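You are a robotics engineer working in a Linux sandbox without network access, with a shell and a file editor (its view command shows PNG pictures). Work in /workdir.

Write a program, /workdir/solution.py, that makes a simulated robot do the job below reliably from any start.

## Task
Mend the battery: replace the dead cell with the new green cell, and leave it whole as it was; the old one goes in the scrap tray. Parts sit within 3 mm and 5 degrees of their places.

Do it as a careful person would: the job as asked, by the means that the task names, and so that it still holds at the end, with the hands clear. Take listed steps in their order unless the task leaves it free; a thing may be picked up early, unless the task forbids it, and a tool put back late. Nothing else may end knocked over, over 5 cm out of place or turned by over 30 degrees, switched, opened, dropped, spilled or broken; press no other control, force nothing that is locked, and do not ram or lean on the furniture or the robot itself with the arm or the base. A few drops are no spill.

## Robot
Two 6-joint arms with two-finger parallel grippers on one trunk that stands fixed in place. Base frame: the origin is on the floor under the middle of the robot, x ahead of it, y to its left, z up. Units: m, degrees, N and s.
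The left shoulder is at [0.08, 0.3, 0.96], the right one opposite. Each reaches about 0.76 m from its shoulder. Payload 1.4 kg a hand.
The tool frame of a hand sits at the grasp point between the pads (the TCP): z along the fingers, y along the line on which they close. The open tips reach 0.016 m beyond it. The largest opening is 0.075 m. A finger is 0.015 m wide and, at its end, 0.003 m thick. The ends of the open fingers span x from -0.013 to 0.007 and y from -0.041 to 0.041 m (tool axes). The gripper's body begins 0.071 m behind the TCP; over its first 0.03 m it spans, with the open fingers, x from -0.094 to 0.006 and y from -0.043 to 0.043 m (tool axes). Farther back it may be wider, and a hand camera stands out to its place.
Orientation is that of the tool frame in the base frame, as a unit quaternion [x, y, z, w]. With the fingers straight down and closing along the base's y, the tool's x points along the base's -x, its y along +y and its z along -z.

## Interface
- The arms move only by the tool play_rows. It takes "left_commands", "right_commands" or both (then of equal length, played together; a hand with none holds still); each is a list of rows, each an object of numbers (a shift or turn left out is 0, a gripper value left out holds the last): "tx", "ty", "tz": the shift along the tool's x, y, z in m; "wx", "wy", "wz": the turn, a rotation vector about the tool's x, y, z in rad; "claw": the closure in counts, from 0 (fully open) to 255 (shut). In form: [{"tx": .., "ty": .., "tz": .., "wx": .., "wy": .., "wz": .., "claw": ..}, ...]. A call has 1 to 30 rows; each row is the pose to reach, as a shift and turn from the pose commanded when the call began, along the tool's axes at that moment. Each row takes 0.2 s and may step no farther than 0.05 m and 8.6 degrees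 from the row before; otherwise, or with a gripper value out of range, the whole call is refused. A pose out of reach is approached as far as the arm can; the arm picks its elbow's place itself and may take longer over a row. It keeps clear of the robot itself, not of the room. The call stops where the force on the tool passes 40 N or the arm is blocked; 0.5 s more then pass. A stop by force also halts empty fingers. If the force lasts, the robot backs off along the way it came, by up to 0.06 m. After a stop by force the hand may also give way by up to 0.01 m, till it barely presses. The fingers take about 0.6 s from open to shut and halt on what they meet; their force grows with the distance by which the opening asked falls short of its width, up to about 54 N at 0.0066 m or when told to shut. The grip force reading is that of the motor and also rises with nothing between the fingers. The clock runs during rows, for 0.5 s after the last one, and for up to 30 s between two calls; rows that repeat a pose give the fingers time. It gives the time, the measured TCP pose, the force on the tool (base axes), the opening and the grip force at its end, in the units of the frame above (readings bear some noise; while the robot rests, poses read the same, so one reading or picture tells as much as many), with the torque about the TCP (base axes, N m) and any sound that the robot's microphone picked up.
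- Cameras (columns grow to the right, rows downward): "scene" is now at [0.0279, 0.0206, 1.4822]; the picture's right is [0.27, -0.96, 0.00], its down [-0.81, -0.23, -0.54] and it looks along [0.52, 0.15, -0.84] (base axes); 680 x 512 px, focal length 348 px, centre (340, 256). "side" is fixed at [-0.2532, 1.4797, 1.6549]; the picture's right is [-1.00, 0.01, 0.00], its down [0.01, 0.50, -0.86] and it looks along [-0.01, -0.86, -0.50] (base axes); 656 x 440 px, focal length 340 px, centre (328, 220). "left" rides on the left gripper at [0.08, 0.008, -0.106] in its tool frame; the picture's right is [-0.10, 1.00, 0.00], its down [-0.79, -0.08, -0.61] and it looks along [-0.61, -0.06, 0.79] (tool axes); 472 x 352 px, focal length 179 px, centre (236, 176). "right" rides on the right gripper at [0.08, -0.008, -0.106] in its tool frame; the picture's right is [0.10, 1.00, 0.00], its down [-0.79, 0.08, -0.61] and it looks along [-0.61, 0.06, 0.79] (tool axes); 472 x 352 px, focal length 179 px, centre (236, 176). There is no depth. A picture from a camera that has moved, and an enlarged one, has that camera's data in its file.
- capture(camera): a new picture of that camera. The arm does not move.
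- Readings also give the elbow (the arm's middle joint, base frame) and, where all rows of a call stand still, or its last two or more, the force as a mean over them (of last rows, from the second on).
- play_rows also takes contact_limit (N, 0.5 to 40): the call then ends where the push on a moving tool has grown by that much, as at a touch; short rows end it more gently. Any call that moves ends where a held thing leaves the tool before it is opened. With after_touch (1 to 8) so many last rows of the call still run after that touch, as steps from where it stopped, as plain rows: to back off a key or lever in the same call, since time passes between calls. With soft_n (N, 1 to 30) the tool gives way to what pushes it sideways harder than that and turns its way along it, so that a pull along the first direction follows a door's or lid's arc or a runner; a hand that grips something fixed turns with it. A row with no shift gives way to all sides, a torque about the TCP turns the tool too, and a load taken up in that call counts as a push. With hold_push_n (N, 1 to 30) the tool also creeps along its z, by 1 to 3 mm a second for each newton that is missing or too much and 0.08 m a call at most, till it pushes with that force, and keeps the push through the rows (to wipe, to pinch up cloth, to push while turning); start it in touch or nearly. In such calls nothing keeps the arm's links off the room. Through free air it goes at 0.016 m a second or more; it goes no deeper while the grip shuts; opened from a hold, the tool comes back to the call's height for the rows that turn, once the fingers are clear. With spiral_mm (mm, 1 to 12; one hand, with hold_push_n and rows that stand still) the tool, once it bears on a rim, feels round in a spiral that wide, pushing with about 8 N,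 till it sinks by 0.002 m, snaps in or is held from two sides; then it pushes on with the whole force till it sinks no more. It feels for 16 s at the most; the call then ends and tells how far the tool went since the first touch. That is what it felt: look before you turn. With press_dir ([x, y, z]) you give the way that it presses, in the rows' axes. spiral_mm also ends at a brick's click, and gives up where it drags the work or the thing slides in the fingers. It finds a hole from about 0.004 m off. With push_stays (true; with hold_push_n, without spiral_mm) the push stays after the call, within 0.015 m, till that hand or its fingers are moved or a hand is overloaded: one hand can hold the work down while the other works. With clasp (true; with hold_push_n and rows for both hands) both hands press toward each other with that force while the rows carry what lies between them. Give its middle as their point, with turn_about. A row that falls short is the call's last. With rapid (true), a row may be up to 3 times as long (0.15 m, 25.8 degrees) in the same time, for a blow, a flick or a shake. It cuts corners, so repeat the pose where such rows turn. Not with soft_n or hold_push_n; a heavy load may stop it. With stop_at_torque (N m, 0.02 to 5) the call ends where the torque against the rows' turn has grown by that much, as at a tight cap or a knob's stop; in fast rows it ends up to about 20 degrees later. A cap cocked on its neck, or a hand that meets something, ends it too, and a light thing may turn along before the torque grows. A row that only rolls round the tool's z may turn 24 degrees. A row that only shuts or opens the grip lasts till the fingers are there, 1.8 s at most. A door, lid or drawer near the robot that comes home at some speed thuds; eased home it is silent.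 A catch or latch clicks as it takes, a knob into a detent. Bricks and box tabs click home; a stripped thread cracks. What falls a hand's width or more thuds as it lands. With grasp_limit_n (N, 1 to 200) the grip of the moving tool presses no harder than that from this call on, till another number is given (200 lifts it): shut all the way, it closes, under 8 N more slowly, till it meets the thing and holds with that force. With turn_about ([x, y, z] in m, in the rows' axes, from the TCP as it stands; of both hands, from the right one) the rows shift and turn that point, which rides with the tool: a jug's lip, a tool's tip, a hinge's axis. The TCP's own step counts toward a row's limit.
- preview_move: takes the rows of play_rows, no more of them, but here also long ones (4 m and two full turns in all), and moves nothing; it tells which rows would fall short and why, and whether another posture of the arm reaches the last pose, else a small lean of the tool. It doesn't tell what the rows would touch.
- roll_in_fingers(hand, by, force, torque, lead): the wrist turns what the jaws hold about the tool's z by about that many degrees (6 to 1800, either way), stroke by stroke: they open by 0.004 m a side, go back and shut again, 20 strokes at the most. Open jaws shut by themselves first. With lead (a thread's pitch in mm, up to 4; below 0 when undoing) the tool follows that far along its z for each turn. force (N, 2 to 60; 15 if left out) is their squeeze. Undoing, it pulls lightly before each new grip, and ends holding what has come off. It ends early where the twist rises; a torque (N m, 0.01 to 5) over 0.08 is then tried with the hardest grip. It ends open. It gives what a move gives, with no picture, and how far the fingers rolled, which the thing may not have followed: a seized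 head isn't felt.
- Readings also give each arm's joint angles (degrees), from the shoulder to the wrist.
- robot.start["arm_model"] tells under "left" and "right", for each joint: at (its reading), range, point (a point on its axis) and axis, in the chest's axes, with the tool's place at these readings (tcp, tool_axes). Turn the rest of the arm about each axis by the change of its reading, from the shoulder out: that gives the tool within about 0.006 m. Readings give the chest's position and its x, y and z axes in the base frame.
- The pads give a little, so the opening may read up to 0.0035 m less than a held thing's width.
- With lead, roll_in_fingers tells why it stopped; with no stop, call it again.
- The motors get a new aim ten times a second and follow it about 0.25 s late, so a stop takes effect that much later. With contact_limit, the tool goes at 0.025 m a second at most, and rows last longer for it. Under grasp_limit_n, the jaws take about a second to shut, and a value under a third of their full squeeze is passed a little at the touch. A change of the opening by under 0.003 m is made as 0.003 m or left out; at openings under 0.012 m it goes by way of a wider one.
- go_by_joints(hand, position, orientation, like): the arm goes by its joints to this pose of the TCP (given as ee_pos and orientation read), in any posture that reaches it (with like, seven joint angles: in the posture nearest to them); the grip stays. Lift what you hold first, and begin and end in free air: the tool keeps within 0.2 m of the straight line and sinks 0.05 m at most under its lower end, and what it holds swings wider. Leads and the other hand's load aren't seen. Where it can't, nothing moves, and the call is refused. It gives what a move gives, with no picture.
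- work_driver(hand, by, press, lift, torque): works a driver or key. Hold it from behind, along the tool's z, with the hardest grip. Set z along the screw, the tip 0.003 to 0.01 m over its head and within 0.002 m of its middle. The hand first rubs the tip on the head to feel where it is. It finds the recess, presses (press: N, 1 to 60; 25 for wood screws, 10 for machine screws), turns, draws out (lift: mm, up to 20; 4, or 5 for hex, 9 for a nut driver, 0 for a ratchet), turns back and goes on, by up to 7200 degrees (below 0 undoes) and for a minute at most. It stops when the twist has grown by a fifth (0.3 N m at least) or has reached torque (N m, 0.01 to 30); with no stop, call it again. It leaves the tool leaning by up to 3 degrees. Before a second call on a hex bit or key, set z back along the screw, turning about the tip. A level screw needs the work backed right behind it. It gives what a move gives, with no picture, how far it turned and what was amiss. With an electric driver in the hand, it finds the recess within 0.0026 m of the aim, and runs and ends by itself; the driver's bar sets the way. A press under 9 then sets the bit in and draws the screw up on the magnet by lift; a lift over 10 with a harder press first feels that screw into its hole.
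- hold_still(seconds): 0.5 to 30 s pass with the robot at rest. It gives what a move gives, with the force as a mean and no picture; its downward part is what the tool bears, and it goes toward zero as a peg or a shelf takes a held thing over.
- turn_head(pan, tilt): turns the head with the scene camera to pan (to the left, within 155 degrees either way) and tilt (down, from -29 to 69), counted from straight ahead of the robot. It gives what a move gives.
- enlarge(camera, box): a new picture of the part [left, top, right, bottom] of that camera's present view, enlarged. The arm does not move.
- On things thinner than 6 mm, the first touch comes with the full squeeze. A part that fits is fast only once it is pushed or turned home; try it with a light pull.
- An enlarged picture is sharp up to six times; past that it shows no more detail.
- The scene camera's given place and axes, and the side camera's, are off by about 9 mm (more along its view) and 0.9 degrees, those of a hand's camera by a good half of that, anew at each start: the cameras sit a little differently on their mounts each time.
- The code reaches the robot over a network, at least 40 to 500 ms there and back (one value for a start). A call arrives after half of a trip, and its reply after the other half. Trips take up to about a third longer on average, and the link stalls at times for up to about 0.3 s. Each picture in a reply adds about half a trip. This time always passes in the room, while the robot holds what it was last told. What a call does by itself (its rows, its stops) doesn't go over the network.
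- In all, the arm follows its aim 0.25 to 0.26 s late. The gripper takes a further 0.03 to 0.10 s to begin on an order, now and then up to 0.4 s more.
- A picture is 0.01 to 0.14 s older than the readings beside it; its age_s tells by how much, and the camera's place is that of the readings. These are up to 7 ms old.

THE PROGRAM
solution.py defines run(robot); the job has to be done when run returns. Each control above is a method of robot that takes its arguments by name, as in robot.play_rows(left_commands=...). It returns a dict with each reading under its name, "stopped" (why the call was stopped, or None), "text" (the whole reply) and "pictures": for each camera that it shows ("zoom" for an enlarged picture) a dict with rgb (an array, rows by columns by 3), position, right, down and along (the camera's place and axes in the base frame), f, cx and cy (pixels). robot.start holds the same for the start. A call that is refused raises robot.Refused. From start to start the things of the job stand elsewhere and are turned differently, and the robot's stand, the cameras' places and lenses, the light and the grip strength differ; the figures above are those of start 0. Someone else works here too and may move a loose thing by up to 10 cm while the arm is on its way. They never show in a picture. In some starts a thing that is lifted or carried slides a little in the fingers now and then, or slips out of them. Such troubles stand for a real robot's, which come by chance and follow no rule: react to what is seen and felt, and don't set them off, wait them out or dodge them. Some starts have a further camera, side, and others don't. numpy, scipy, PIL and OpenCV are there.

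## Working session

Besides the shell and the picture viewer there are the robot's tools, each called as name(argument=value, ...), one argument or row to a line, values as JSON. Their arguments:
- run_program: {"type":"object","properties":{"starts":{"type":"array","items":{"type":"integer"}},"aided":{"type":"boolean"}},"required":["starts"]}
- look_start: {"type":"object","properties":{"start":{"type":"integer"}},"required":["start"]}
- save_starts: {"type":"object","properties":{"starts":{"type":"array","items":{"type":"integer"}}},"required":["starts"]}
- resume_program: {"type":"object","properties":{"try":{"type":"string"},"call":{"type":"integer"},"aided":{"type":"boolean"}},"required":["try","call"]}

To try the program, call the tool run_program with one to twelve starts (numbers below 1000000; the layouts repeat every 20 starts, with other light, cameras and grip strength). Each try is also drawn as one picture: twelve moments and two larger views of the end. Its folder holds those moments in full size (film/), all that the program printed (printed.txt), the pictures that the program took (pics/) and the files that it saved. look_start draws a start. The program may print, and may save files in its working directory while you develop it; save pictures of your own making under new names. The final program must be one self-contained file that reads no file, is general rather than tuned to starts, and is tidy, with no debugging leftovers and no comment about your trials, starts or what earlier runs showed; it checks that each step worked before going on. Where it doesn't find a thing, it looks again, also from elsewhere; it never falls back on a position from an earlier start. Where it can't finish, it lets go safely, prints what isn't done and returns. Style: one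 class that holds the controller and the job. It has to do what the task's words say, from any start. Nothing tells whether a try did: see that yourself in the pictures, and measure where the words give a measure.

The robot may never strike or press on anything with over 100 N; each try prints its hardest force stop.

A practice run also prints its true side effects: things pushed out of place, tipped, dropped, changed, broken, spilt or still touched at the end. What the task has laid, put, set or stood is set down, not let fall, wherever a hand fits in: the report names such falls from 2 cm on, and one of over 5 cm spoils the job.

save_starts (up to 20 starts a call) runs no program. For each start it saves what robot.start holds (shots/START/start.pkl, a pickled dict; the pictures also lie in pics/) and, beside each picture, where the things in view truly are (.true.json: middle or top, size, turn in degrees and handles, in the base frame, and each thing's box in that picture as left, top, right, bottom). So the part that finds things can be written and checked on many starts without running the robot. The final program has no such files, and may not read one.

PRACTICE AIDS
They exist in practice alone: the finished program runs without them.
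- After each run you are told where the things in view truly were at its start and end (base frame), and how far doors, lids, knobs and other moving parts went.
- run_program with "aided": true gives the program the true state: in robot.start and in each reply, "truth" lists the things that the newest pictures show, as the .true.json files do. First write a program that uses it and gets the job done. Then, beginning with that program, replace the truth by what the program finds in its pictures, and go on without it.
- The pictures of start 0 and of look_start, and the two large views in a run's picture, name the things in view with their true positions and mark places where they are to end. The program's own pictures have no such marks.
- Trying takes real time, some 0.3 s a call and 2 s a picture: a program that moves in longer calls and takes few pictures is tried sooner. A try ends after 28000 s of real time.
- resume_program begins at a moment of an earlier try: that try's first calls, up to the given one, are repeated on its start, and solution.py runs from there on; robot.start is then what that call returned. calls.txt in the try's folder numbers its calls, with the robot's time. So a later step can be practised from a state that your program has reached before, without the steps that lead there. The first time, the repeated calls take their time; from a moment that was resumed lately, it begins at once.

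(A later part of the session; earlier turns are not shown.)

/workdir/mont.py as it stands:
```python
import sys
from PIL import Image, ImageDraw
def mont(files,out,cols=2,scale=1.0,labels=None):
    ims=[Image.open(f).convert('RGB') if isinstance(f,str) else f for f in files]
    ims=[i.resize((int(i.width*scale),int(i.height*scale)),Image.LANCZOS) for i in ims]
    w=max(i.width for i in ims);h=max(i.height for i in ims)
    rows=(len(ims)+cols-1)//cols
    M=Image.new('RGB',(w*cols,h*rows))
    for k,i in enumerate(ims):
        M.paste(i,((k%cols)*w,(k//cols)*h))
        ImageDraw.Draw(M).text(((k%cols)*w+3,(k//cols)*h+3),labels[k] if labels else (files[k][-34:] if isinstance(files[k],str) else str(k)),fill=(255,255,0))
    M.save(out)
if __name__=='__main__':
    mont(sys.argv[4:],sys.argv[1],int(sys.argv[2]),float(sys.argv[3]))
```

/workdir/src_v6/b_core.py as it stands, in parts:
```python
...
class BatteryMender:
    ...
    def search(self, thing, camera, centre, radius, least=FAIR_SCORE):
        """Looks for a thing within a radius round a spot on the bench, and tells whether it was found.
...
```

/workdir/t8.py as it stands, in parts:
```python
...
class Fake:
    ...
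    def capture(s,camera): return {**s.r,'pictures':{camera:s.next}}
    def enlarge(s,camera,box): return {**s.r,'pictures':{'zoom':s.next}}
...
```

```bash
cd /workdir; sed -n '253,304p' runs/035_start130/calls.txt | awk '{printf "%s:%.1f%s ", $1, $2-p, ($4=="play_rows"?"":"("$4")"); p=$2}'; echo; echo; sed -n '32,66p' runs/035_start123/calls.txt | awk '{printf "%s:%.1f%s ", $1, $2-p, ($4=="play_rows"?"":"("$4")"); p=$2}'; echo; echo; sed -n '28,62p' runs/036_start123/log.txt | cut -c1-200; echo; grep -n "seat cover" -A32 runs/036_start130/log.txt | cut -c1-200 | tail -40
```

```text
253:295.1(capture) 254:2.0 255:0.0(enlarge) 256:0.1(capture) 257:1.2 258:0.1(enlarge) 259:0.1(capture) 260:1.2 261:0.1(enlarge) 262:0.1(capture) 263:1.4 264:1.4 265:1.3 266:2.2 267:16.8 268:2.2 269:0.9 270:1.0 271:1.8 272:0.9 273:0.8 274:0.8 275:0.1(enlarge) 276:0.1(capture) 277:1.4 278:0.7 279:0.1(enlarge) 280:0.1(capture) 281:1.5 282:0.8 283:1.7 284:2.2 285:0.9 286:1.0 287:1.7 288:1.0 289:0.8 290:0.8 291:0.1(enlarge) 292:0.1(capture) 293:1.4 294:0.8 295:0.1(enlarge) 296:0.1(capture) 297:1.7 298:0.8 299:1.3 300:2.2 301:1.2 302:1.8 303:0.0(enlarge) 304:0.1(capture) 

32:56.4(capture) 33:1.2(enlarge) 34:0.6(capture) 35:2.0 36:1.3 37:3.4 38:2.9 39:0.4(enlarge) 40:0.6(capture) 41:1.9 42:1.1 43:1.2 44:0.4(enlarge) 45:0.5(capture) 46:2.2 47:1.1 48:1.1 49:1.1 50:1.7 51:1.6 52:1.0 53:2.5 54:2.5 55:1.9 56:1.1 57:3.5 58:1.7 59:0.4(enlarge) 60:0.6(capture) 61:5.1 62:3.0 63:1.5 64:0.4(enlarge) 65:0.6(capture) 66:2.5 

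[27 32.1]   fit11 r12 scrap tray:0.29(24/95,16/38)
[28 32.1]   fit12 r12 scrap tray:0.29(23/94,14/40)
[28 32.1] find new cell
[30 32.1]   fit13 r12 new cell:0.98(140/141,49/49)
[33 32.1] == step done True
[33 32.1]    state [('battery', [432.7, 53.9, 740.0], -59.7), ('new cell', [527.0, 109.9, 748.3], 14.3), ('scrap tray', [591.3, -113.4, 740.0], -45.5)]
[33 32.1] == step done True
[33 32.1]    state [('battery', [432.7, 53.9, 740.0], -59.7), ('new cell', [527.0, 109.9, 748.3], 14.3), ('scrap tray', [591.3, -113.4, 740.0], -45.5)]
[33 32.1] bring_battery
[33 32.1] pull_off cover
[34 48.8]        play right 2 [] p [ 239.6 -180.8  960.9] F [1.6, 0.2, 0.7] w 0.0401
[35 52.4]        play right 13 [] p [502.6 -70.2 842.8] F [-2.8, -1.3, 0.2] w 0.0401
[37 52.4]   fit14 r12 battery:0.86(84/98,15/17)
[37 52.4]   fit15 r25 battery:0.91(87/98,17/17)
[37 52.4]   fit16 r12 battery:0.86(84/98,15/17)
[37 52.4]   fit17 r25 battery:0.91(88/98,17/17)
[40 52.4]   fit18 r4 battery:0.89(368/411,91/102)
[40 52.4]   fit19 r12 battery:0.90(370/411,92/102)
[41 56.8]        play right 2 [] p [497.2 -79.3 839.5] F [0.8, 0.5, 0.3] w 0.0
[41 56.8] clasp cover ('cover', 'left', 0.06, 30, 0, 0)
[42 58.2]        play left 2 [] p [221.5 441.5 972.7] F [-0.1, -0.7, 0.0] w 0.075
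[43 61.5]        play left 12 [] p [398.9 221.1 898.4] F [-1.5, 0.5, 0.2] w 0.075
[44 64.4]        play left 10 [] p [460.6   5.9 837.7] F [-1.8, 1.6, -0.5] w 0.075
[47 64.4]   fit20 r4 battery:0.84(318/363,68/87)
[47 64.4]   fit21 r12 battery:0.84(319/363,68/87)
[48 67.4]        play left 2 [] p [460.6   1.5 794.7] F [0.4, -0.2, 0.8] w 0.075
[49 68.5]        play left 1 [] p [455.9   6.2 791.4] F [-1.3, 0.7, 0.6] w 0.075
[50 69.6]        play left 1 [] p [460.7   2.9 796.9] F [-2.3, 1.2, 0.2] w 0.075
[51 70.8]        play left 1 [] p [457.    5.5 793. ] F [1.2, -1.0, -0.7] w 0.075
[54 70.8]   fit22 r4 battery:0.85(300/346,66/81)
[54 70.8]   fit23 r12 battery:0.85(303/347,67/81)
[55 73.9]        play left 3 [] p [459.2   2.2 775.9] F [-0.3, -0.4, 0.4] w 0.075
[56 75.1]        play left 1 [] p [460.2   4.3 772.8] F [0.7, 0.1, 0.8] w 0.075
[57 77.1]        play left 2 [] p [460.3   3.4 772.2] F [0.1, -0.3, 1.0] w 0.0492
[58 78.6]        play right 3 [] p [495.6 -73.2 779.2] F [1.5, -0.2, -0.7] w 0.0

360-[312 309.0]   fit109 r12 cover:0.97(229/236,62/62) battery:0.97(316/324,75/76)
361:[312 309.0]      off seat cover [[-0.2, 0.1, 0.0], [-0.2, -0.3, -0.5]]
362-[312 309.0] == step done True
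363-[312 309.0]    state [('battery', [430.9, 328.1, 740.1], -83.1), ('dead cell', [624.8, 29.3, 755.5], -17.6), ('scrap tray', [633.3, 26.9, 740.0], -2.4)]
364-[312 309.0] plan battery left lean 20   -> [502. 274. 740.] -35 tilt 0 True 0.1s
365-[312 309.0] clasp battery ('cover', 'left', 0, 20, 0, 0)
366-[313 310.7]        play left 2 [] p [430.5 330.2 817.8] F [0.5, -0.1, -1.4] w 0.0749
367-[314 311.5]        play left 1 [] p [430.9 330.5 832.4] F [-1.6, -0.1, -0.5] w 0.0749
368-[317 311.5]   fit110 r4 battery:0.95(317/338,72/73)
369-[317 311.5]   fit111 r12 battery:0.95(317/338,72/73)
370-[318 313.1]        play left 2 [] p [432.8 329.2 797. ] F [0.0, -0.4, 0.7] w 0.0749
371-[321 313.1]   fit112 r4 battery:0.97(315/323,73/74)
372-[321 313.1]   fit113 r12 battery:0.97(316/323,73/74)
373-[322 315.0]        play left 4 [] p [432.2 330.4 773.8] F [-1.3, -1.0, 1.5] w 0.0749
374-[323 315.8]        play left 1 [] p [431.3 328.7 771.9] F [-1.3, -0.4, 0.9] w 0.0749
375-[324 317.5]        play left 2 [] p [431.8 329.  772. ] F [-1.1, 0.5, 0.2] w 0.0493
376-[325 319.6]        play left 8 [] p [430.2 328.4 789.9] F [0.4, 0.2, -5.0] w 0.0493
377-[328 319.6]   fit114 r4 battery:0.90(216/244,54/56) dead cell:0.79(42/53,18/28) scrap tray:0.93(62/65,25/26)
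378-[328 319.6]   fit115 r12 battery:0.90(216/244,54/56) dead cell:0.79(42/53,18/28) scrap tray:0.93(62/65,25/26)
379-[328 319.6]      in hand battery [-0.3 -0.1  0.1] [ 0.29 -0.11  0.13]
380-[328 319.6] plan battery left lean 20   -> [502. 274. 740.] -35 tilt 0 True 0.0s
381-[328 319.6] set_down battery
382-[329 323.9]        play left 13 [] p [500.9 274.9 793.8] F [2.1, 0.8, -3.4] w 0.0493
383-[332 323.9]   fit116 r4 battery:0.82(205/263,58/62) dead cell:0.81(49/60,21/32) scrap tray:0.94(70/73,27/28)
384-[332 323.9]   fit117 r12 battery:0.83(206/263,59/62) dead cell:0.81(49/60,21/32) scrap tray:0.94(70/73,27/28)
385-[332 323.9]      in hand battery [-0.2 -0.1  0.1] [ 0.26 -0.16  0.14]
386-[333 325.9]        play left 4 ['contact_limit'] p [501.  274.8 781. ] F [-1.8, -0.7, -2.9] w 0.0493
387-[334 327.3]        play left 4 ['contact_limit'] p [503.7 274.5 771.3] F [0.0, 1.3, 1.7] w 0.0493
388-[335 328.5]        play left 2 [] p [504.9 274.6 770.5] F [-0.8, 1.3, 0.4] w 0.0749
389-[336 330.3]        play left 6 [] p [506.4 274.8 822.7] F [-0.8, 0.7, -1.0] w 0.0749
390-[339 330.3]   fit118 r4 battery:0.90(306/338,67/73)
391-[339 330.3]   fit119 r12 battery:0.90(306/338,67/73)
392-[339 330.3] == step done True
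393-[339 330.3]    state [('battery', [503.9, 273.9, 740.0], -34.9), ('dead cell', [624.9, 29.3, 755.5], -17.5), ('scrap tray', [633.4, 26.9, 740.0], -2.3)]
--
398:[342 335.2]      off seat cover [[-0.0, 0.1, -0.0], [-0.0, -0.3, -0.1]]
399-[343 335.2]   fit122 r4 scrap tray:0.98(92/92,34/34) dead cell:0.74(54/76,22/26)
400-[343 335.2]   fit123 r12 scrap tray:0.97(91/92,40/40) dead cell:0.76(56/76,22/26)
401-[343 335.2] == step done True
402-[343 335.2]    state [('battery', [504.0, 273.8, 740.0], -34.9), ('dead cell', [624.8, 29.2, 755.5], -17.5), ('scrap tray', [633.2, 26.9, 740.0], -2.3)]
```

```bash
cd /workdir; python3 mont.py tmp_m.png 3 1.0 runs/035_start130/pics/{261_zoom,262_left,279_zoom,280_left,295_zoom,296_left}.png; cat > solution.py <<'E'
import numpy as np
from PIL import Image
def run(robot):
    print(robot.start['text'])
    r=robot.capture(camera='left'); Image.fromarray(r['pictures']['left']['rgb']).save('own_left.png')
    p=robot.capture(camera='scene')['pictures']['scene']
    P=np.array([0.43,0.33,0.76])-p['position']; u=p['cx']+p['f']*(P@p['right'])/(P@p['along']); v=p['cy']+p['f']*(P@p['down'])/(P@p['along'])
    z=robot.enlarge(camera='scene',box=[int(u-60),int(v-45),int(u+60),int(v+45)])['pictures']['zoom']; Image.fromarray(z['rgb']).save('own_zoom.png')
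E
```

```text
Traceback (most recent call last):
  File "/workdir/mont.py", line 14, in <module>
    mont(sys.argv[4:],sys.argv[1],int(sys.argv[2]),float(sys.argv[3]))
    ~~~~^^^^^^^^^^^^^^^^^^^^^^^^^^^^^^^^^^^^^^^^^^^^^^^^^^^^^^^^^^^^^^
  File "/workdir/mont.py", line 4, in mont
    ims=[Image.open(f).convert('RGB') if isinstance(f,str) else f for f in files]
         ~~~~~~~~~~^^^
FileNotFoundError: [Errno 2] No such file or directory: 'runs/035_start130/pics/261_zoom.png'
```

View /workdir/tmp_m.png

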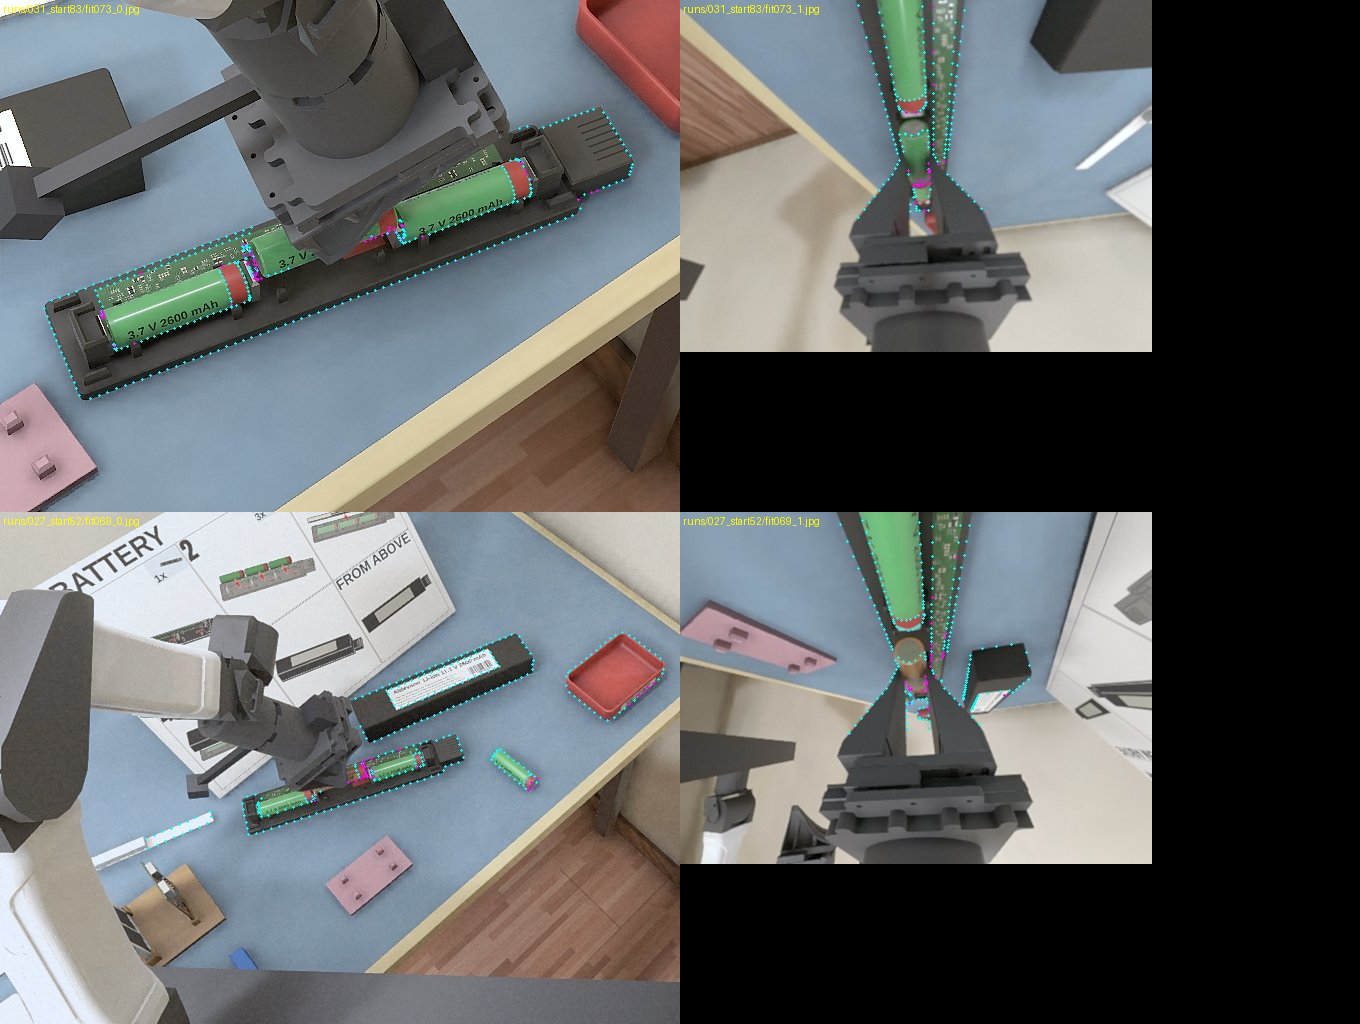

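resume_program(
  try="035_start130",
  call=267,
  aided=true,
)

```text
start 130: the program ran to its end; ended at 323 s after 3 calls; force stops 0; side effects: pack cover is still touched; picture: runs/037_start130/film.png
truly, at the start (base frame, m): battery shell middle [0.507, 0.261, 0.755], turned -35.0 degrees; green cell middle [0.438, 0.086, 0.749], turned 63.0 degrees; black battery cover middle [0.494, 0.27, 0.766], turned -35.0 degrees; scrap tray top [0.622, 0.024, 0.744], turned -2.0 degrees; red controller card middle [0.294, 0.431, 0.786], turned -45.0 degrees; cradle middle [0.334, 0.228, 0.747], turned -45.0 degrees; blue bumper middle [0.212, 0.334, 0.747], turned -45.0 degrees; red bumper middle [0.18, 0.366, 0.747], turned -45.0 degrees; white dust filter middle [0.253, 0.472, 0.79], turned -45.0 degrees; yellow bumper middle [0.147, 0.399, 0.747], turned -45.0 degrees; fan rack middle [0.253, 0.472, 0.75], turned -45.0 degrees; case fan middle [0.215, 0.511, 0.781], turned -45.0 degrees; green bumper middle [0.115, 0.431, 0.747], turned -45.0 degrees; scrap tray middle [0.622, 0.024, 0.752], turned -2.0 degrees
truly, at the end (base frame, m): battery shell middle [0.431, 0.308, 0.756], turned -82.0 degrees; green cell middle [0.423, 0.322, 0.757], turned -82.0 degrees; black battery cover middle [0.429, 0.322, 0.767], turned -82.0 degrees; dead cell middle [0.618, 0.022, 0.753], turned -18.0 degrees; scrap tray top [0.622, 0.024, 0.744], turned -2.0 degrees; cradle middle [0.334, 0.228, 0.747], turned -45.0 degrees; red controller card middle [0.294, 0.431, 0.786], turned -45.0 degrees; blue bumper middle [0.212, 0.334, 0.747], turned -45.0 degrees; white dust filter middle [0.253, 0.472, 0.79], turned -45.0 degrees; fan rack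 middle [0.253, 0.472, 0.75], turned -45.0 degrees; red bumper middle [0.18, 0.366, 0.747], turned -45.0 degrees; case fan middle [0.215, 0.511, 0.781], turned -45.0 degrees; yellow bumper middle [0.147, 0.399, 0.747], turned -45.0 degrees; green bumper middle [0.115, 0.431, 0.747], turned -45.0 degrees; leaflet middle [0.781, 0.325, 0.873], turned -51.0 degrees; scrap tray middle [0.622, 0.024, 0.752], turned -2.0 degrees
t: 323.1
left_ee_pos: [0.4264, 0.3222, 0.7705]
left_orientation: [0.619, 0.755, -0.162, 0.142]
left_force: [3.4, 1.8, 8.0]
left_mean force: [0.22, 0.16, 8.63]
left_moment: [-0.44, 0.17, -0.07]
left_width: 0.0493
left_grasp_force: 53.9
left_joint angles: [-8.1, 37.7, 0.0, 104.1, 41.1, 65.3, -87.3]
left_elbow: [0.24, 0.3262, 1.1688]
right_ee_pos: [0.2407, -0.1787, 0.9596]
right_orientation: [-0.131, 0.991, -0.001, 0.005]
right_force: [-0.9, 1.0, 0.7]
right_mean force: [0.03, 0.06, -0.03]
right_moment: [0.05, -0.01, 0.0]
right_width: 0.0
right_grasp_force: 41.7
right_joint angles: [31.0, -2.9, 0.0, 112.0, 70.4, 90.4, 15.9]
right_elbow: [0.066, -0.2969, 1.224]
left joints allow a turn about the tool's z of: [30.0, -210.0]
the left tool went since the first touch: [0.0015, -0.0036, -0.0022]
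chest position: [-0.0001, -0.0001, 0.9599]
chest axes: [[1.0, 0.0, 0.0001], [0.0, 1.0, 0.0], [-0.0001, 0.0, 1.0]]
head pan, tilt: [24.1, 53.3]
```

```bash
cd /workdir; ls runs/037_start130 runs/037_start130/pics; ls runs/035_start130/pics | grep png | tail -32 | tr '\n' ' '
```

```text
runs/037_start130:
calls.txt
film
film.png
own_left.png
own_zoom.png
pics
printed.txt
solution.py

runs/037_start130/pics:
304_left.json
304_left.png
305_scene.json
305_scene.png
306_zoom.json
306_zoom.png
280_zoom.png 281_left.png 285_zoom.png 286_left.png 289_zoom.png 290_left.png 292_zoom.png 293_left.png 295_zoom.png 296_left.png 310_zoom.png 311_left.png 314_zoom.png 315_left.png 327_zoom.png 328_left.png 331_zoom.png 332_left.png 339_zoom.png 340_left.png 345_zoom.png 346_left.png 349_zoom.png 350_left.png 354_zoom.png 355_left.png 357_zoom.png 358_left.png 364_zoom.png 365_left.png 368_zoom.png 369_zoom.png 
```

View /workdir/runs/037_start130/own_zoom.png

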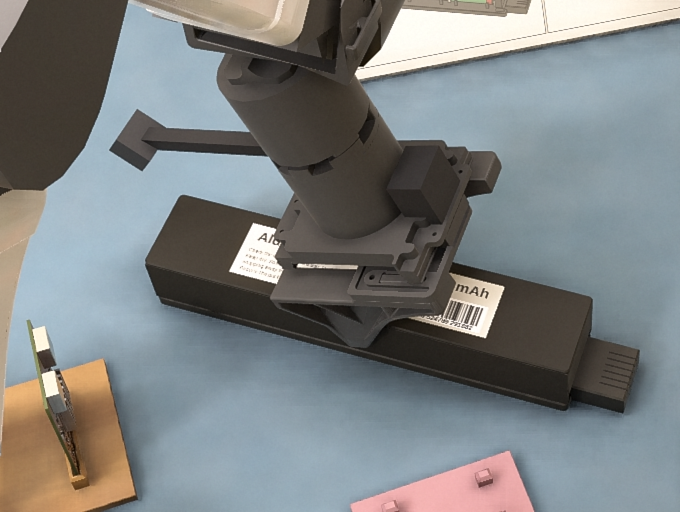

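```bash
cd /workdir; cat > t58.py <<'E'
import glob,re,collections
for part in ('cover','clamp strip'):
    C=collections.Counter(); rows=[]
    for f in sorted(glob.glob('runs/0[23][0-9]_start*/log.txt')):
        if int(f[5:8])<27: continue
        L=open(f).read().split('\n')
        for i,l in enumerate(L):
            if l.endswith('] seat '+part):
                seq=[];off=None;snap=False;F=[]
                for m in L[i+1:]:
                    if 'off seat '+part in m: off=m.split(part)[1]; seq=[];F=[]
                    elif '!!' in m and 'snap' in m: snap=True
                    elif ' play ' in m:
                        seq.append('S' if 'spiral' in m else 'P' if 'hold_push' in m else 'm'); F.append(re.search(r'F \[(.*?)\]',m).group(1).split(',')[2].strip())
                        if snap: break
                    elif 'FAIL' in m or '] seat' in m: break
                key=''.join(seq)+('+' if snap else '-'); C[key]+=1
                if 'S' in key or not snap: rows.append((f[5:-8],key,off,F))
    print(part,C)
    for r in rows: print('  ',*r)
E
python3 t58.py; grep -n "seat cover" -A22 runs/036_start130/log.txt | grep -v fit | cut -c1-200 | tail -45 | head -24
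```

```text
cover Counter({'mmmP+': 60, 'mmmPS+': 3, 'mmm+': 2, '-': 2, 'm-': 1})
   031_start80 mmmPS+  [[-0.6, -0.5, 9.0], [-0.6, 0.4, 7.6]] ['-0.3', '9.6', '23.2', '21.7', '5.6']
   032_start84 -  [[-1.9, 29.0, 11.6], [-2.4, 21.1, 26.0]] []
   032_start84 -  [[1.9, -3.5, 38.9], [1.9, -2.5, 39.6]] []
   032_start88 mmmPS+  [[-0.2, -0.7, 6.2], [-0.2, -0.9, 9.1]] ['0.2', '5.3', '11.4', '20.5', '6.3']
   033_start110 mmmPS+  [[0.2, -0.4, 8.6], [0.2, -0.5, 8.9]] ['0.7', '5.0', '12.3', '20.3', '4.1']
   034_start112 m- None ['-0.5']
clamp strip Counter({'mmmP+': 42, 'mmm+': 17, 'mmmPS+': 6, 'mmmPSPmm-': 1})
   027_start58 mmmPSPmm-  [[-0.5, 1.0, 12.0], [-0.6, -0.1, 11.0]] ['2.7', '12.9', '17.6', '19.8', '7.3', '28.8', '20.3', '-0.2']
   029_start66 mmmPS+  [[0.7, 0.6, 8.0], [0.7, 0.5, 6.9]] ['0.0', '6.7', '19.8', '18.5', '2.1']
   032_start86 mmmPS+  [[0.8, 0.0, 8.7], [0.8, 0.5, 8.9]] ['5.8', '15.2', '28.8', '20.6', '5.8']
   032_start88 mmmPS+  [[0.3, -0.1, 7.6], [0.3, -0.2, 7.2]] ['0.2', '8.2', '11.9', '18.8', '1.0']
   032_start92 mmmPS+  [[-0.3, -0.6, 6.6], [-0.3, -0.8, 7.0]] ['0.2', '8.5', '27.0', '20.3', '6.3']
   034_start107 mmmPS+  [[0.3, -0.6, 8.5], [0.3, -0.7, 7.0]] ['0.2', '9.6', '22.4', '20.0', '4.4']
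   034_start111 mmmPS+  [[-0.1, 0.7, 7.7], [-0.1, 0.8, 8.1]] ['1.8', '11.4', '22.5', '19.8', '3.1']
123-[110 116.2]        play left 18 [] p [221.2 439.9 970.9] F [0.0, -0.7, -1.1] w 0.0749
124-[111 117.3]        play right 2 [] p [ 241.2 -181.1  960.4] F [0.5, 1.3, 0.9] w 0.04
--
329:[285 290.6] seat cover
330-[286 292.7]        play left 3 [] p [524.2 354.9 839.7] F [2.0, -0.5, -1.7] w 0.0493
331-[287 294.1]        play left 4 [] p [431.7 329.  840. ] F [2.0, -0.8, -0.6] w 0.0493
332-[288 295.0]        play left 2 [] p [430.2 330.6 818.1] F [0.4, 0.2, -1.1] w 0.0493
335-[291 295.0]      in hand cover [-0.2  0.1  2.7] [ 0.2  -0.56  0.29]
336:[291 295.0]      off seat cover [[-0.1, -2.1, 44.3], [-0.1, -2.0, 42.3]]
337-[292 297.2]        play left 5 [] p [432.5 331.8 783.5] F [0.6, -0.2, 0.7] w 0.0493
340-[295 297.2]      in hand cover [-0.1  0.1  2.6] [ 0.21 -0.61  0.31]
341:[295 297.2]      off seat cover [[-1.3, -0.9, 9.5], [-1.3, 0.7, 8.6]]
342-[296 298.6]        play left 1 [] p [432.3 332.  783.3] F [0.1, -0.5, 0.1] w 0.0493
345-[299 298.6]      in hand cover [-0.3  0.1  2.6] [ 0.22 -0.61  0.31]
346:[299 298.6]      off seat cover [[-0.9, -1.2, 9.1], [-0.9, 0.4, 8.6]]
347-[300 299.9]        play left 1 [] p [432.6 331.  783.3] F [-0.7, -0.9, -0.7] w 0.0493
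350-[303 299.9]      in hand cover [-0.1  0.1  2.6] [ 0.24 -0.61  0.34]
351:[303 299.9]      off seat cover [[-0.5, -0.5, 8.8], [-0.5, 0.1, 8.8]]
352-[304 301.5]        play left 2 [] p [432.9 330.1 780.3] F [-1.7, -0.3, -0.6] w 0.0493
353-[305 302.7]        play left 3 [] p [432.4 329.5 775.5] F [0.3, -0.8, 1.8] w 0.0493
354-[306 303.8]        play left 3 [] p [431.8 330.  774.3] F [1.9, 1.4, 9.0] w 0.0493
355-[307 303.8]    !! None snap
356-[307 306.0]        play left 8 ['hold_push_n', 'press_dir'] p [431.4 330.3 772.3] F [0.2, 1.2, 20.4] w 0.0493
357-[308 307.2]        play left 2 [] p [431.2 329.5 765.8] F [0.2, 0.8, 0.7] w 0.0749
```

```bash
cd /workdir; cat > solution.py <<'E'
import numpy as np
from scipy.spatial.transform import Rotation as Rot
def show(tag,r): print(tag,r['t'],r['left_ee_pos'],'F',r['left_force'],'M',r['left_moment'],r.get('heard'),r['stopped'] if 'stopped' in r else '')
def run(robot):
    r=robot.start; show('start',r)
    R=Rot.from_quat(r['left_orientation']).as_matrix(); d=(-R[2]).tolist()
    a=np.radians(2)
    for tag,rows in (('pitch',[{'wy':a*k} for k in (0,0,.5,1,1,1,0,-.5,-1,-1,-1,0,0)]),('roll',[dict(zip(('wx','wy','wz'),(np.cross([0,1,0],d)*a*k).tolist())) for k in (0,0,.5,1,1,1,0,-.5,-1,-1,-1,0,0)])):
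        r=robot.play_rows(left_commands=rows,hold_push_n=25,press_dir=d); show(tag,r)
E
```

```text
(no output)
```

resume_program(
  try="035_start130",
  call=267,
)

```text
start 130: the program ran to its end; ended at 329 s after 2 calls; force stops 0; side effects: pack cover is still touched; picture: runs/038_start130/film.png
truly, at the start (base frame, m): battery shell middle [0.507, 0.261, 0.755], turned -35.0 degrees; green cell middle [0.438, 0.086, 0.749], turned 63.0 degrees; black battery cover middle [0.494, 0.27, 0.766], turned -35.0 degrees; scrap tray top [0.622, 0.024, 0.744], turned -2.0 degrees; red controller card middle [0.294, 0.431, 0.786], turned -45.0 degrees; cradle middle [0.334, 0.228, 0.747], turned -45.0 degrees; blue bumper middle [0.212, 0.334, 0.747], turned -45.0 degrees; red bumper middle [0.18, 0.366, 0.747], turned -45.0 degrees; white dust filter middle [0.253, 0.472, 0.79], turned -45.0 degrees; yellow bumper middle [0.147, 0.399, 0.747], turned -45.0 degrees; fan rack middle [0.253, 0.472, 0.75], turned -45.0 degrees; case fan middle [0.215, 0.511, 0.781], turned -45.0 degrees; green bumper middle [0.115, 0.431, 0.747], turned -45.0 degrees; scrap tray middle [0.622, 0.024, 0.752], turned -2.0 degrees
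truly, at the end (base frame, m): battery shell middle [0.431, 0.307, 0.756], turned -82.0 degrees; black battery cover middle [0.429, 0.322, 0.766], turned -82.0 degrees; dead cell middle [0.618, 0.022, 0.753], turned -18.0 degrees; scrap tray top [0.622, 0.024, 0.744], turned -2.0 degrees; cradle middle [0.334, 0.228, 0.747], turned -45.0 degrees; red controller card middle [0.294, 0.431, 0.786], turned -45.0 degrees; blue bumper middle [0.212, 0.334, 0.747], turned -45.0 degrees; white dust filter middle [0.253, 0.472, 0.79], turned -45.0 degrees; fan rack middle [0.253, 0.472, 0.75], turned -45.0 degrees; red bumper middle [0.18, 0.366, 0.747], turned -45.0 degrees; case fan middle [0.215, 0.511, 0.781], turned -45.0 degrees; yellow bumper middle [0.147, 0.399, 0.747], turned -45.0 degrees; green bumper middle [0.115, 0.431, 0.747], turned -45.0 degrees; leaflet middle [0.781, 0.325, 0.873], turned -51.0 degrees; scrap tray middle [0.622, 0.024, 0.752], turned -2.0 degrees
start 323.1 [0.4264, 0.3222, 0.7705] F [3.4, 1.8, 8.0] M [-0.44, 0.17, -0.07] None None
pitch 326.2 [0.4249, 0.3218, 0.7672] F [-1.2, 5.7, 24.9] M [-0.69, 0.4, -0.22] snap None
roll 329.4 [0.4253, 0.3215, 0.7675] F [-1.4, 5.9, 23.8] M [-0.69, 0.38, -0.14] None None
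```

```bash
cd /workdir; python3 - <<'E'
import glob,re
for f in sorted(glob.glob('runs/0[23][0-9]_start*/log.txt')):
    if int(f[5:8])<27: continue
    L=open(f).read().split('\n'); part=None; last=None
    calls=[l.split() for l in open(f.replace('log.txt','calls.txt'))]
    for l in L:
        if '] seat ' in l: part=l.split('] seat ')[1]
        if ' play ' in l and 'spiral' in l and part!='new cell':
            t=float(last.split(']')[0].split()[1]); n=[c[0] for c in calls if abs(float(c[1])-t)<0.06 and c[3]=='play_rows']
            print(f[5:-8],part,'call',n,'spiral took',round(float(l.split(']')[0].split()[1])-t,1), last.split(' p ')[1],'->',l.split(' p ')[1])
        if ' play ' in l: last=l
E
```

```text
027_start58 clamp strip call ['221'] spiral took 17.2 [536.  223.1 786.4] F [-1.4, -0.3, 19.8] w 0.0127 -> [531.1 229.  786.3] F [-2.5, -1.9, 7.3] w 0.0127
029_start66 clamp strip call ['233'] spiral took 5.4 [412.4 262.4 784.9] F [-2.0, 0.5, 18.5] w 0.0127 -> [411.3 263.8 783.9] F [-0.7, 0.3, 2.1] w 0.0127
031_start80 cover call ['245'] spiral took 15.5 [480.6 203.8 775.3] F [-1.5, 2.4, 21.7] w 0.0493 -> [478.  206.2 772.3] F [1.7, -0.8, 5.6] w 0.0493
032_start86 clamp strip call ['207'] spiral took 8.4 [411.4 261.7 787.2] F [-0.7, 1.6, 20.6] w 0.0127 -> [408.5 262.6 784.5] F [1.3, 1.1, 5.8] w 0.0127
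032_start88 clamp strip call ['234'] spiral took 7.8 [551.4 235.4 785.5] F [-1.5, -0.5, 18.8] w 0.0129 -> [550.7 233.1 784.2] F [-0.1, 0.3, 1.0] w 0.0129
032_start88 cover call ['263'] spiral took 6.1 [554.5 230.6 777.9] F [2.3, 2.0, 20.5] w 0.0491 -> [553.4 230.7 777.8] F [2.4, 1.5, 6.3] w 0.0491
032_start92 clamp strip call ['209'] spiral took 13.1 [404.6 250.9 787.2] F [-1.1, -0.6, 20.3] w 0.0127 -> [400.5 254.2 783.4] F [-2.7, -0.5, 6.3] w 0.0127
033_start110 cover call ['257'] spiral took 5.0 [542.9 238.6 772.4] F [0.4, -2.5, 20.3] w 0.0492 -> [542.5 239.1 772.2] F [2.2, -1.8, 4.1] w 0.0492
034_start107 clamp strip call ['209'] spiral took 5.2 [412.4 233.2 785.2] F [-0.6, -0.8, 20.0] w 0.0128 -> [412.6 234.6 784.6] F [1.8, -0.7, 4.4] w 0.0128
034_start111 clamp strip call ['225'] spiral took 9.5 [450.3 289.5 787.3] F [-2.0, 1.4, 19.8] w 0.0129 -> [447.4 294.1 784.4] F [-0.5, -0.4, 3.1] w 0.0129
```

resume_program(
  try="027_start58",
  call=221,
)

```text
start 58: the program ran to its end; ended at 389 s after 2 calls; force stops 0; side effects: pack strap is still touched; picture: runs/039_start58/film.png
truly, at the start (base frame, m): battery shell middle [0.516, 0.221, 0.755], turned -55.0 degrees; green cell middle [0.416, 0.089, 0.749], turned 4.0 degrees; black battery cover middle [0.507, 0.234, 0.766], turned -55.0 degrees; scrap tray top [0.628, -0.072, 0.744], turned -45.0 degrees; cradle middle [0.334, 0.228, 0.747], turned -45.0 degrees; red controller card middle [0.294, 0.431, 0.786], turned -45.0 degrees; blue bumper middle [0.212, 0.334, 0.747], turned -45.0 degrees; red bumper middle [0.18, 0.366, 0.747], turned -45.0 degrees; white dust filter middle [0.253, 0.472, 0.79], turned -45.0 degrees; yellow bumper middle [0.147, 0.399, 0.747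], turned -45.0 degrees; fan rack middle [0.253, 0.472, 0.75], turned -45.0 degrees; case fan middle [0.215, 0.511, 0.781], turned -45.0 degrees; green bumper middle [0.115, 0.431, 0.747], turned -45.0 degrees; leaflet middle [0.721, 0.358, 0.873], turned -58.0 degrees; scrap tray middle [0.628, -0.072, 0.752], turned -45.0 degrees
truly, at the end (base frame, m): battery shell middle [0.546, 0.208, 0.755], turned -93.0 degrees; green cell middle [0.545, 0.293, 0.757], turned -93.0 degrees; green cell middle [0.541, 0.224, 0.757], turned -93.0 degrees; green cell middle [0.537, 0.153, 0.757], turned -93.0 degrees; white clamp strip middle [0.544, 0.223, 0.777], turned -93.0 degrees; black battery cover middle [0.454, 0.292, 0.758], turned -90.0 degrees; dead cell middle [0.628, -0.073, 0.753], turned -45.0 degrees; scrap tray top [0.628, -0.072, 0.744], turned -45.0 degrees; leaflet middle [0.721, 0.358, 0.873], turned -58.0 degrees; cradle middle [0.334, 0.228, 0.747], turned -45.0 degrees; scrap tray middle [0.628, -0.072, 0.752], turned -45.0 degrees; red controller card middle [0.294, 0.431, 0.786], turned -45.0 degrees; blue bumper middle [0.212, 0.334, 0.747], turned -45.0 degrees; white dust filter middle [0.253, 0.472, 0.79], turned -45.0 degrees; fan rack middle [0.253, 0.472, 0.75], turned -45.0 degrees; red bumper middle [0.18, 0.366, 0.747], turned -45.0 degrees
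start 382.2 [0.5438, 0.2208, 0.7866] F [-1.2, 0.8, 18.6] M [-0.19, -0.09, -0.06] None None
pitch 385.7 [0.5421, 0.2201, 0.7839] F [-1.0, 0.3, 24.6] M [-0.31, -0.13, -0.02] None None
roll 389.3 [0.5424, 0.221, 0.7842] F [-2.4, 0.0, 24.9] M [-0.27, -0.07, -0.06] None None
```

resume_program(
  try="031_start80",
  call=245,
)

```text
start 80: the program ran to its end; ended at 358 s after 2 calls; force stops 0; side effects: pack cover is still touched; picture: runs/040_start80/film.png
truly, at the start (base frame, m): battery shell middle [0.487, 0.237, 0.755], turned -25.0 degrees; green cell middle [0.381, 0.15, 0.749], turned 66.0 degrees; black battery cover middle [0.473, 0.244, 0.766], turned -25.0 degrees; scrap tray top [0.64, 0.035, 0.744], turned 90.0 degrees; red controller card middle [0.294, 0.431, 0.786], turned -45.0 degrees; blue bumper middle [0.212, 0.334, 0.747], turned -45.0 degrees; white dust filter middle [0.253, 0.472, 0.79], turned -45.0 degrees; red bumper middle [0.18, 0.366, 0.747], turned -45.0 degrees; cradle middle [0.334, 0.228, 0.747], turned -45.0 degrees; yellow bumper middle [0.147, 0.399, 0.747], turned -45.0 degrees; case fan middle [0.215, 0.511, 0.781], turned -45.0 degrees; fan rack middle [0.253, 0.472, 0.75], turned -45.0 degrees; green bumper middle [0.115, 0.431, 0.747], turned -45.0 degrees; black knurled nut middle [0.053, 0.476, 0.748], turned -45.0 degrees; scrap tray middle [0.64, 0.035, 0.752], turned 90.0 degrees
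truly, at the end (base frame, m): battery shell middle [0.476, 0.188, 0.755], turned -73.0 degrees; green cell middle [0.467, 0.201, 0.757], turned -73.0 degrees; black battery cover middle [0.474, 0.202, 0.771], turned -73.0 degrees; dead cell middle [0.639, 0.05, 0.753], turned -44.0 degrees; scrap tray top [0.64, 0.035, 0.744], turned 90.0 degrees; cradle middle [0.334, 0.228, 0.747], turned -45.0 degrees; scrap tray middle [0.64, 0.035, 0.752], turned 90.0 degrees; red controller card middle [0.294, 0.431, 0.786], turned -45.0 degrees; blue bumper middle [0.212, 0.334, 0.747], turned -45.0 degrees; leaflet middle [0.772, 0.304, 0.873], turned -52.0 degrees; red bumper middle [0.18, 0.366, 0.747], turned -45.0 degrees; white dust filter middle [0.253, 0.472, 0.79], turned -45.0 degrees; fan rack middle [0.253, 0.472, 0.75], turned -45.0 degrees; yellow bumper middle [0.147, 0.399, 0.747], turned -45.0 degrees; case fan middle [0.215, 0.511, 0.781], turned -45.0 degrees; green bumper middle [0.115, 0.431, 0.747], turned -45.0 degrees
start 351.2 [0.4727, 0.2025, 0.7703] F [-2.0, 1.6, 21.5] M [-0.12, 0.39, -0.06] None None
pitch 354.5 [0.473, 0.2021, 0.7695] F [-3.7, 5.3, 22.9] M [-0.69, 0.21, -0.1] None None
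roll 357.9 [0.473, 0.2019, 0.7695] F [-2.7, 5.7, 23.7] M [-0.58, 0.29, -0.08] None None
```

resume_program(
  try="032_start92",
  call=209,
)

```text
start 92: the program ran to its end; ended at 306 s after 2 calls; force stops 0; side effects: pack strap is still touched; picture: runs/041_start92/film.png
truly, at the start (base frame, m): battery shell middle [0.463, 0.17, 0.755], turned -29.0 degrees; green cell middle [0.442, 0.027, 0.749], turned -130.0 degrees; black battery cover middle [0.45, 0.177, 0.766], turned -29.0 degrees; scrap tray top [0.593, -0.107, 0.744], turned -45.0 degrees; cradle middle [0.299, 0.193, 0.747], turned -45.0 degrees; red controller card middle [0.259, 0.396, 0.786], turned -45.0 degrees; blue bumper middle [0.177, 0.298, 0.747], turned -45.0 degrees; white dust filter middle [0.218, 0.437, 0.79], turned -45.0 degrees; fan rack middle [0.218, 0.437, 0.75], turned -45.0 degrees; yellow bumper middle [0.112, 0.363, 0.747], turned -45.0 degrees; case fan middle [0.18, 0.475, 0.781], turned -45.0 degrees; leaflet middle [0.615, 0.333, 0.873], turned -40.0 degrees; green bumper middle [0.079, 0.396, 0.747], turned -45.0 degrees; scrap tray middle [0.593, -0.107, 0.752], turned -45.0 degrees
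truly, at the end (base frame, m): battery shell middle [0.418, 0.236, 0.755], turned -68.0 degrees; green cell middle [0.382, 0.313, 0.757], turned -68.0 degrees; green cell middle [0.408, 0.247, 0.757], turned -68.0 degrees; green cell middle [0.435, 0.183, 0.757], turned -68.0 degrees; white clamp strip middle [0.41, 0.248, 0.777], turned -68.0 degrees; black battery cover middle [0.561, 0.128, 0.758], turned -60.0 degrees; dead cell middle [0.599, -0.103, 0.753], turned -29.0 degrees; scrap tray top [0.593, -0.108, 0.744], turned -45.0 degrees; cradle middle [0.299, 0.193, 0.747], turned -45.0 degrees; red controller card middle [0.259, 0.396, 0.786], turned -45.0 degrees; leaflet middle [0.615, 0.333, 0.873], turned -40.0 degrees; blue bumper middle [0.177, 0.298, 0.747], turned -45.0 degrees; white dust filter middle [0.218, 0.437, 0.79], turned -45.0 degrees; fan rack middle [0.218, 0.437, 0.75], turned -45.0 degrees; yellow bumper middle [0.112, 0.363, 0.747], turned -45.0 degrees; case fan middle [0.18, 0.475, 0.781], turned -45.0 degrees
start 299.6 [0.4089, 0.2467, 0.7869] F [-1.2, 0.0, 19.6] M [0.01, -0.05, 0.01] None None
pitch 303.0 [0.4083, 0.2464, 0.7858] F [-1.7, 1.3, 25.0] M [-0.19, -0.16, 0.0] None None
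roll 306.3 [0.4088, 0.2478, 0.7853] F [-2.4, -1.7, 23.9] M [0.17, -0.06, 0.01] None None
```

resume_program(
  try="034_start111",
  call=225,
)

```text
start 111: the program ran to its end; ended at 380 s after 2 calls; force stops 0; side effects: pack strap is still touched; picture: runs/042_start111/film.png
truly, at the start (base frame, m): battery shell middle [0.577, 0.253, 0.755], turned -53.0 degrees; green cell middle [0.421, 0.158, 0.749], turned -71.0 degrees; black battery cover middle [0.568, 0.265, 0.766], turned -53.0 degrees; scrap tray top [0.55, 0.103, 0.744], turned 46.0 degrees; cradle middle [0.334, 0.299, 0.747], turned -45.0 degrees; blue bumper middle [0.212, 0.404, 0.747], turned -45.0 degrees; red controller card middle [0.294, 0.502, 0.786], turned -45.0 degrees; red bumper middle [0.18, 0.437, 0.747], turned -45.0 degrees; yellow bumper middle [0.147, 0.47, 0.747], turned -45.0 degrees; white dust filter middle [0.253, 0.543, 0.79], turned -45.0 degrees; fan rack middle [0.253, 0.543, 0.75], turned -45.0 degrees; green bumper middle [0.115, 0.502, 0.747], turned -45.0 degrees; scrap tray middle [0.55, 0.103, 0.752], turned 46.0 degrees; case fan middle [0.215, 0.581, 0.781], turned -45.0 degrees; black knurled nut middle [0.053, 0.547, 0.748], turned -45.0 degrees
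truly, at the end (base frame, m): battery shell middle [0.448, 0.269, 0.755], turned -81.0 degrees; green cell middle [0.429, 0.352, 0.757], turned -81.0 degrees; green cell middle [0.441, 0.282, 0.757], turned -81.0 degrees; green cell middle [0.452, 0.214, 0.757], turned -81.0 degrees; white clamp strip middle [0.442, 0.283, 0.777], turned -81.0 degrees; black battery cover middle [0.564, 0.287, 0.758], turned -60.0 degrees; dead cell middle [0.553, 0.103, 0.753], turned 16.0 degrees; scrap tray top [0.55, 0.103, 0.744], turned 46.0 degrees; cradle middle [0.334, 0.299, 0.747], turned -45.0 degrees; scrap tray middle [0.55, 0.103, 0.752], turned 46.0 degrees; blue bumper middle [0.212, 0.404, 0.747], turned -45.0 degrees; red controller card middle [0.294, 0.502, 0.786], turned -45.0 degrees; red bumper middle [0.18, 0.437, 0.747], turned -45.0 degrees; leaflet middle [0.732, 0.401, 0.873], turned -33.0 degrees; white dust filter middle [0.253, 0.543, 0.79], turned -45.0 degrees; fan rack middle [0.253, 0.543, 0.75], turned -45.0 degrees
start 372.9 [0.4407, 0.2848, 0.784] F [-1.9, 1.1, 20.7] M [0.07, -0.17, -0.14] None None
pitch 376.5 [0.4406, 0.2845, 0.783] F [-2.5, 2.8, 23.6] M [-0.11, -0.22, -0.1] None None
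roll 380.0 [0.4407, 0.2844, 0.7828] F [-4.3, 1.4, 25.2] M [-0.01, -0.28, -0.19] None None
```

resume_program(
  try="035_start130",
  call=284,
)

```text
start 130: the program ran to its end; ended at 347 s after 2 calls; force stops 1, the hardest at 40 N; side effects: pack cover is still touched; picture: runs/043_start130/film.png
truly, at the start (base frame, m): battery shell middle [0.507, 0.261, 0.755], turned -35.0 degrees; green cell middle [0.438, 0.086, 0.749], turned 63.0 degrees; black battery cover middle [0.494, 0.27, 0.766], turned -35.0 degrees; scrap tray top [0.622, 0.024, 0.744], turned -2.0 degrees; red controller card middle [0.294, 0.431, 0.786], turned -45.0 degrees; cradle middle [0.334, 0.228, 0.747], turned -45.0 degrees; blue bumper middle [0.212, 0.334, 0.747], turned -45.0 degrees; red bumper middle [0.18, 0.366, 0.747], turned -45.0 degrees; white dust filter middle [0.253, 0.472, 0.79], turned -45.0 degrees; yellow bumper middle [0.147, 0.399, 0.747], turned -45.0 degrees; fan rack middle [0.253, 0.472, 0.75], turned -45.0 degrees; case fan middle [0.215, 0.511, 0.781], turned -45.0 degrees; green bumper middle [0.115, 0.431, 0.747], turned -45.0 degrees; scrap tray middle [0.622, 0.024, 0.752], turned -2.0 degrees
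truly, at the end (base frame, m): battery shell middle [0.431, 0.307, 0.755], turned -82.0 degrees; black battery cover middle [0.429, 0.322, 0.766], turned -82.0 degrees; dead cell middle [0.618, 0.022, 0.753], turned -18.0 degrees; scrap tray top [0.622, 0.024, 0.744], turned -2.0 degrees; cradle middle [0.334, 0.228, 0.747], turned -45.0 degrees; red controller card middle [0.294, 0.431, 0.786], turned -45.0 degrees; blue bumper middle [0.212, 0.334, 0.747], turned -45.0 degrees; white dust filter middle [0.253, 0.472, 0.79], turned -45.0 degrees; fan rack middle [0.253, 0.472, 0.75], turned -45.0 degrees; red bumper middle [0.18, 0.366, 0.747], turned -45.0 degrees; case fan middle [0.215, 0.511, 0.781], turned -45.0 degrees; yellow bumper middle [0.147, 0.399, 0.747], turned -45.0 degrees; green bumper middle [0.115, 0.431, 0.747], turned -45.0 degrees; leaflet middle [0.781, 0.325, 0.873], turned -51.0 degrees; scrap tray middle [0.622, 0.024, 0.752], turned -2.0 degrees
start 340.2 [0.4233, 0.3217, 0.7653] F [-0.9, 0.4, 28.7] M [0.14, 0.31, -0.22] None None
pitch 343.3 [0.4259, 0.321, 0.7676] F [-2.6, 4.8, 23.5] M [-0.51, -0.23, -0.1] None None
roll 346.5 [0.426, 0.3207, 0.7674] F [-4.5, 4.8, 25.1] M [-0.35, -0.26, -0.19] None None
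```

```bash
cd /workdir; cat > solution.py <<'E'
import numpy as np
from scipy.spatial.transform import Rotation as Rot
def show(tag,r): print(tag,r['t'],r['left_ee_pos'],'F',r['left_force'],r['left_width'],r.get('heard'),(r.get('stopped') or '')[:70])
def run(robot):
    r=robot.start; show('start',r)
    R=Rot.from_quat(r['left_orientation']).as_matrix(); d=(-R[2]).tolist(); p0=np.array(r['left_ee_pos'])
    for force,ease in ((30,0),(30,0),(30,0),(25,0),(25,0),(25,0),(25,0),(30,1),(30,1),(30,1)):
        r=robot.play_rows(left_commands=[{}]*8,hold_push_n=force,press_dir=d); show(f'push {force}',r)
        if ease: r=robot.play_rows(left_commands=[{}]*4,hold_push_n=5,press_dir=d); show('  ease',r)
        r=robot.play_rows(left_commands=[{'claw':0}]*2); show('  open',r)
        r=robot.play_rows(left_commands=[{'claw':0}]*2)
        for _ in range(2):
            s=(p0-r['left_ee_pos'])@R; r=robot.play_rows(left_commands=[dict(zip(('tx','ty','tz'),s.tolist()))]*2)
        r=robot.play_rows(left_commands=[{'claw':255}]*2)
E
```

```text
(no output)
```

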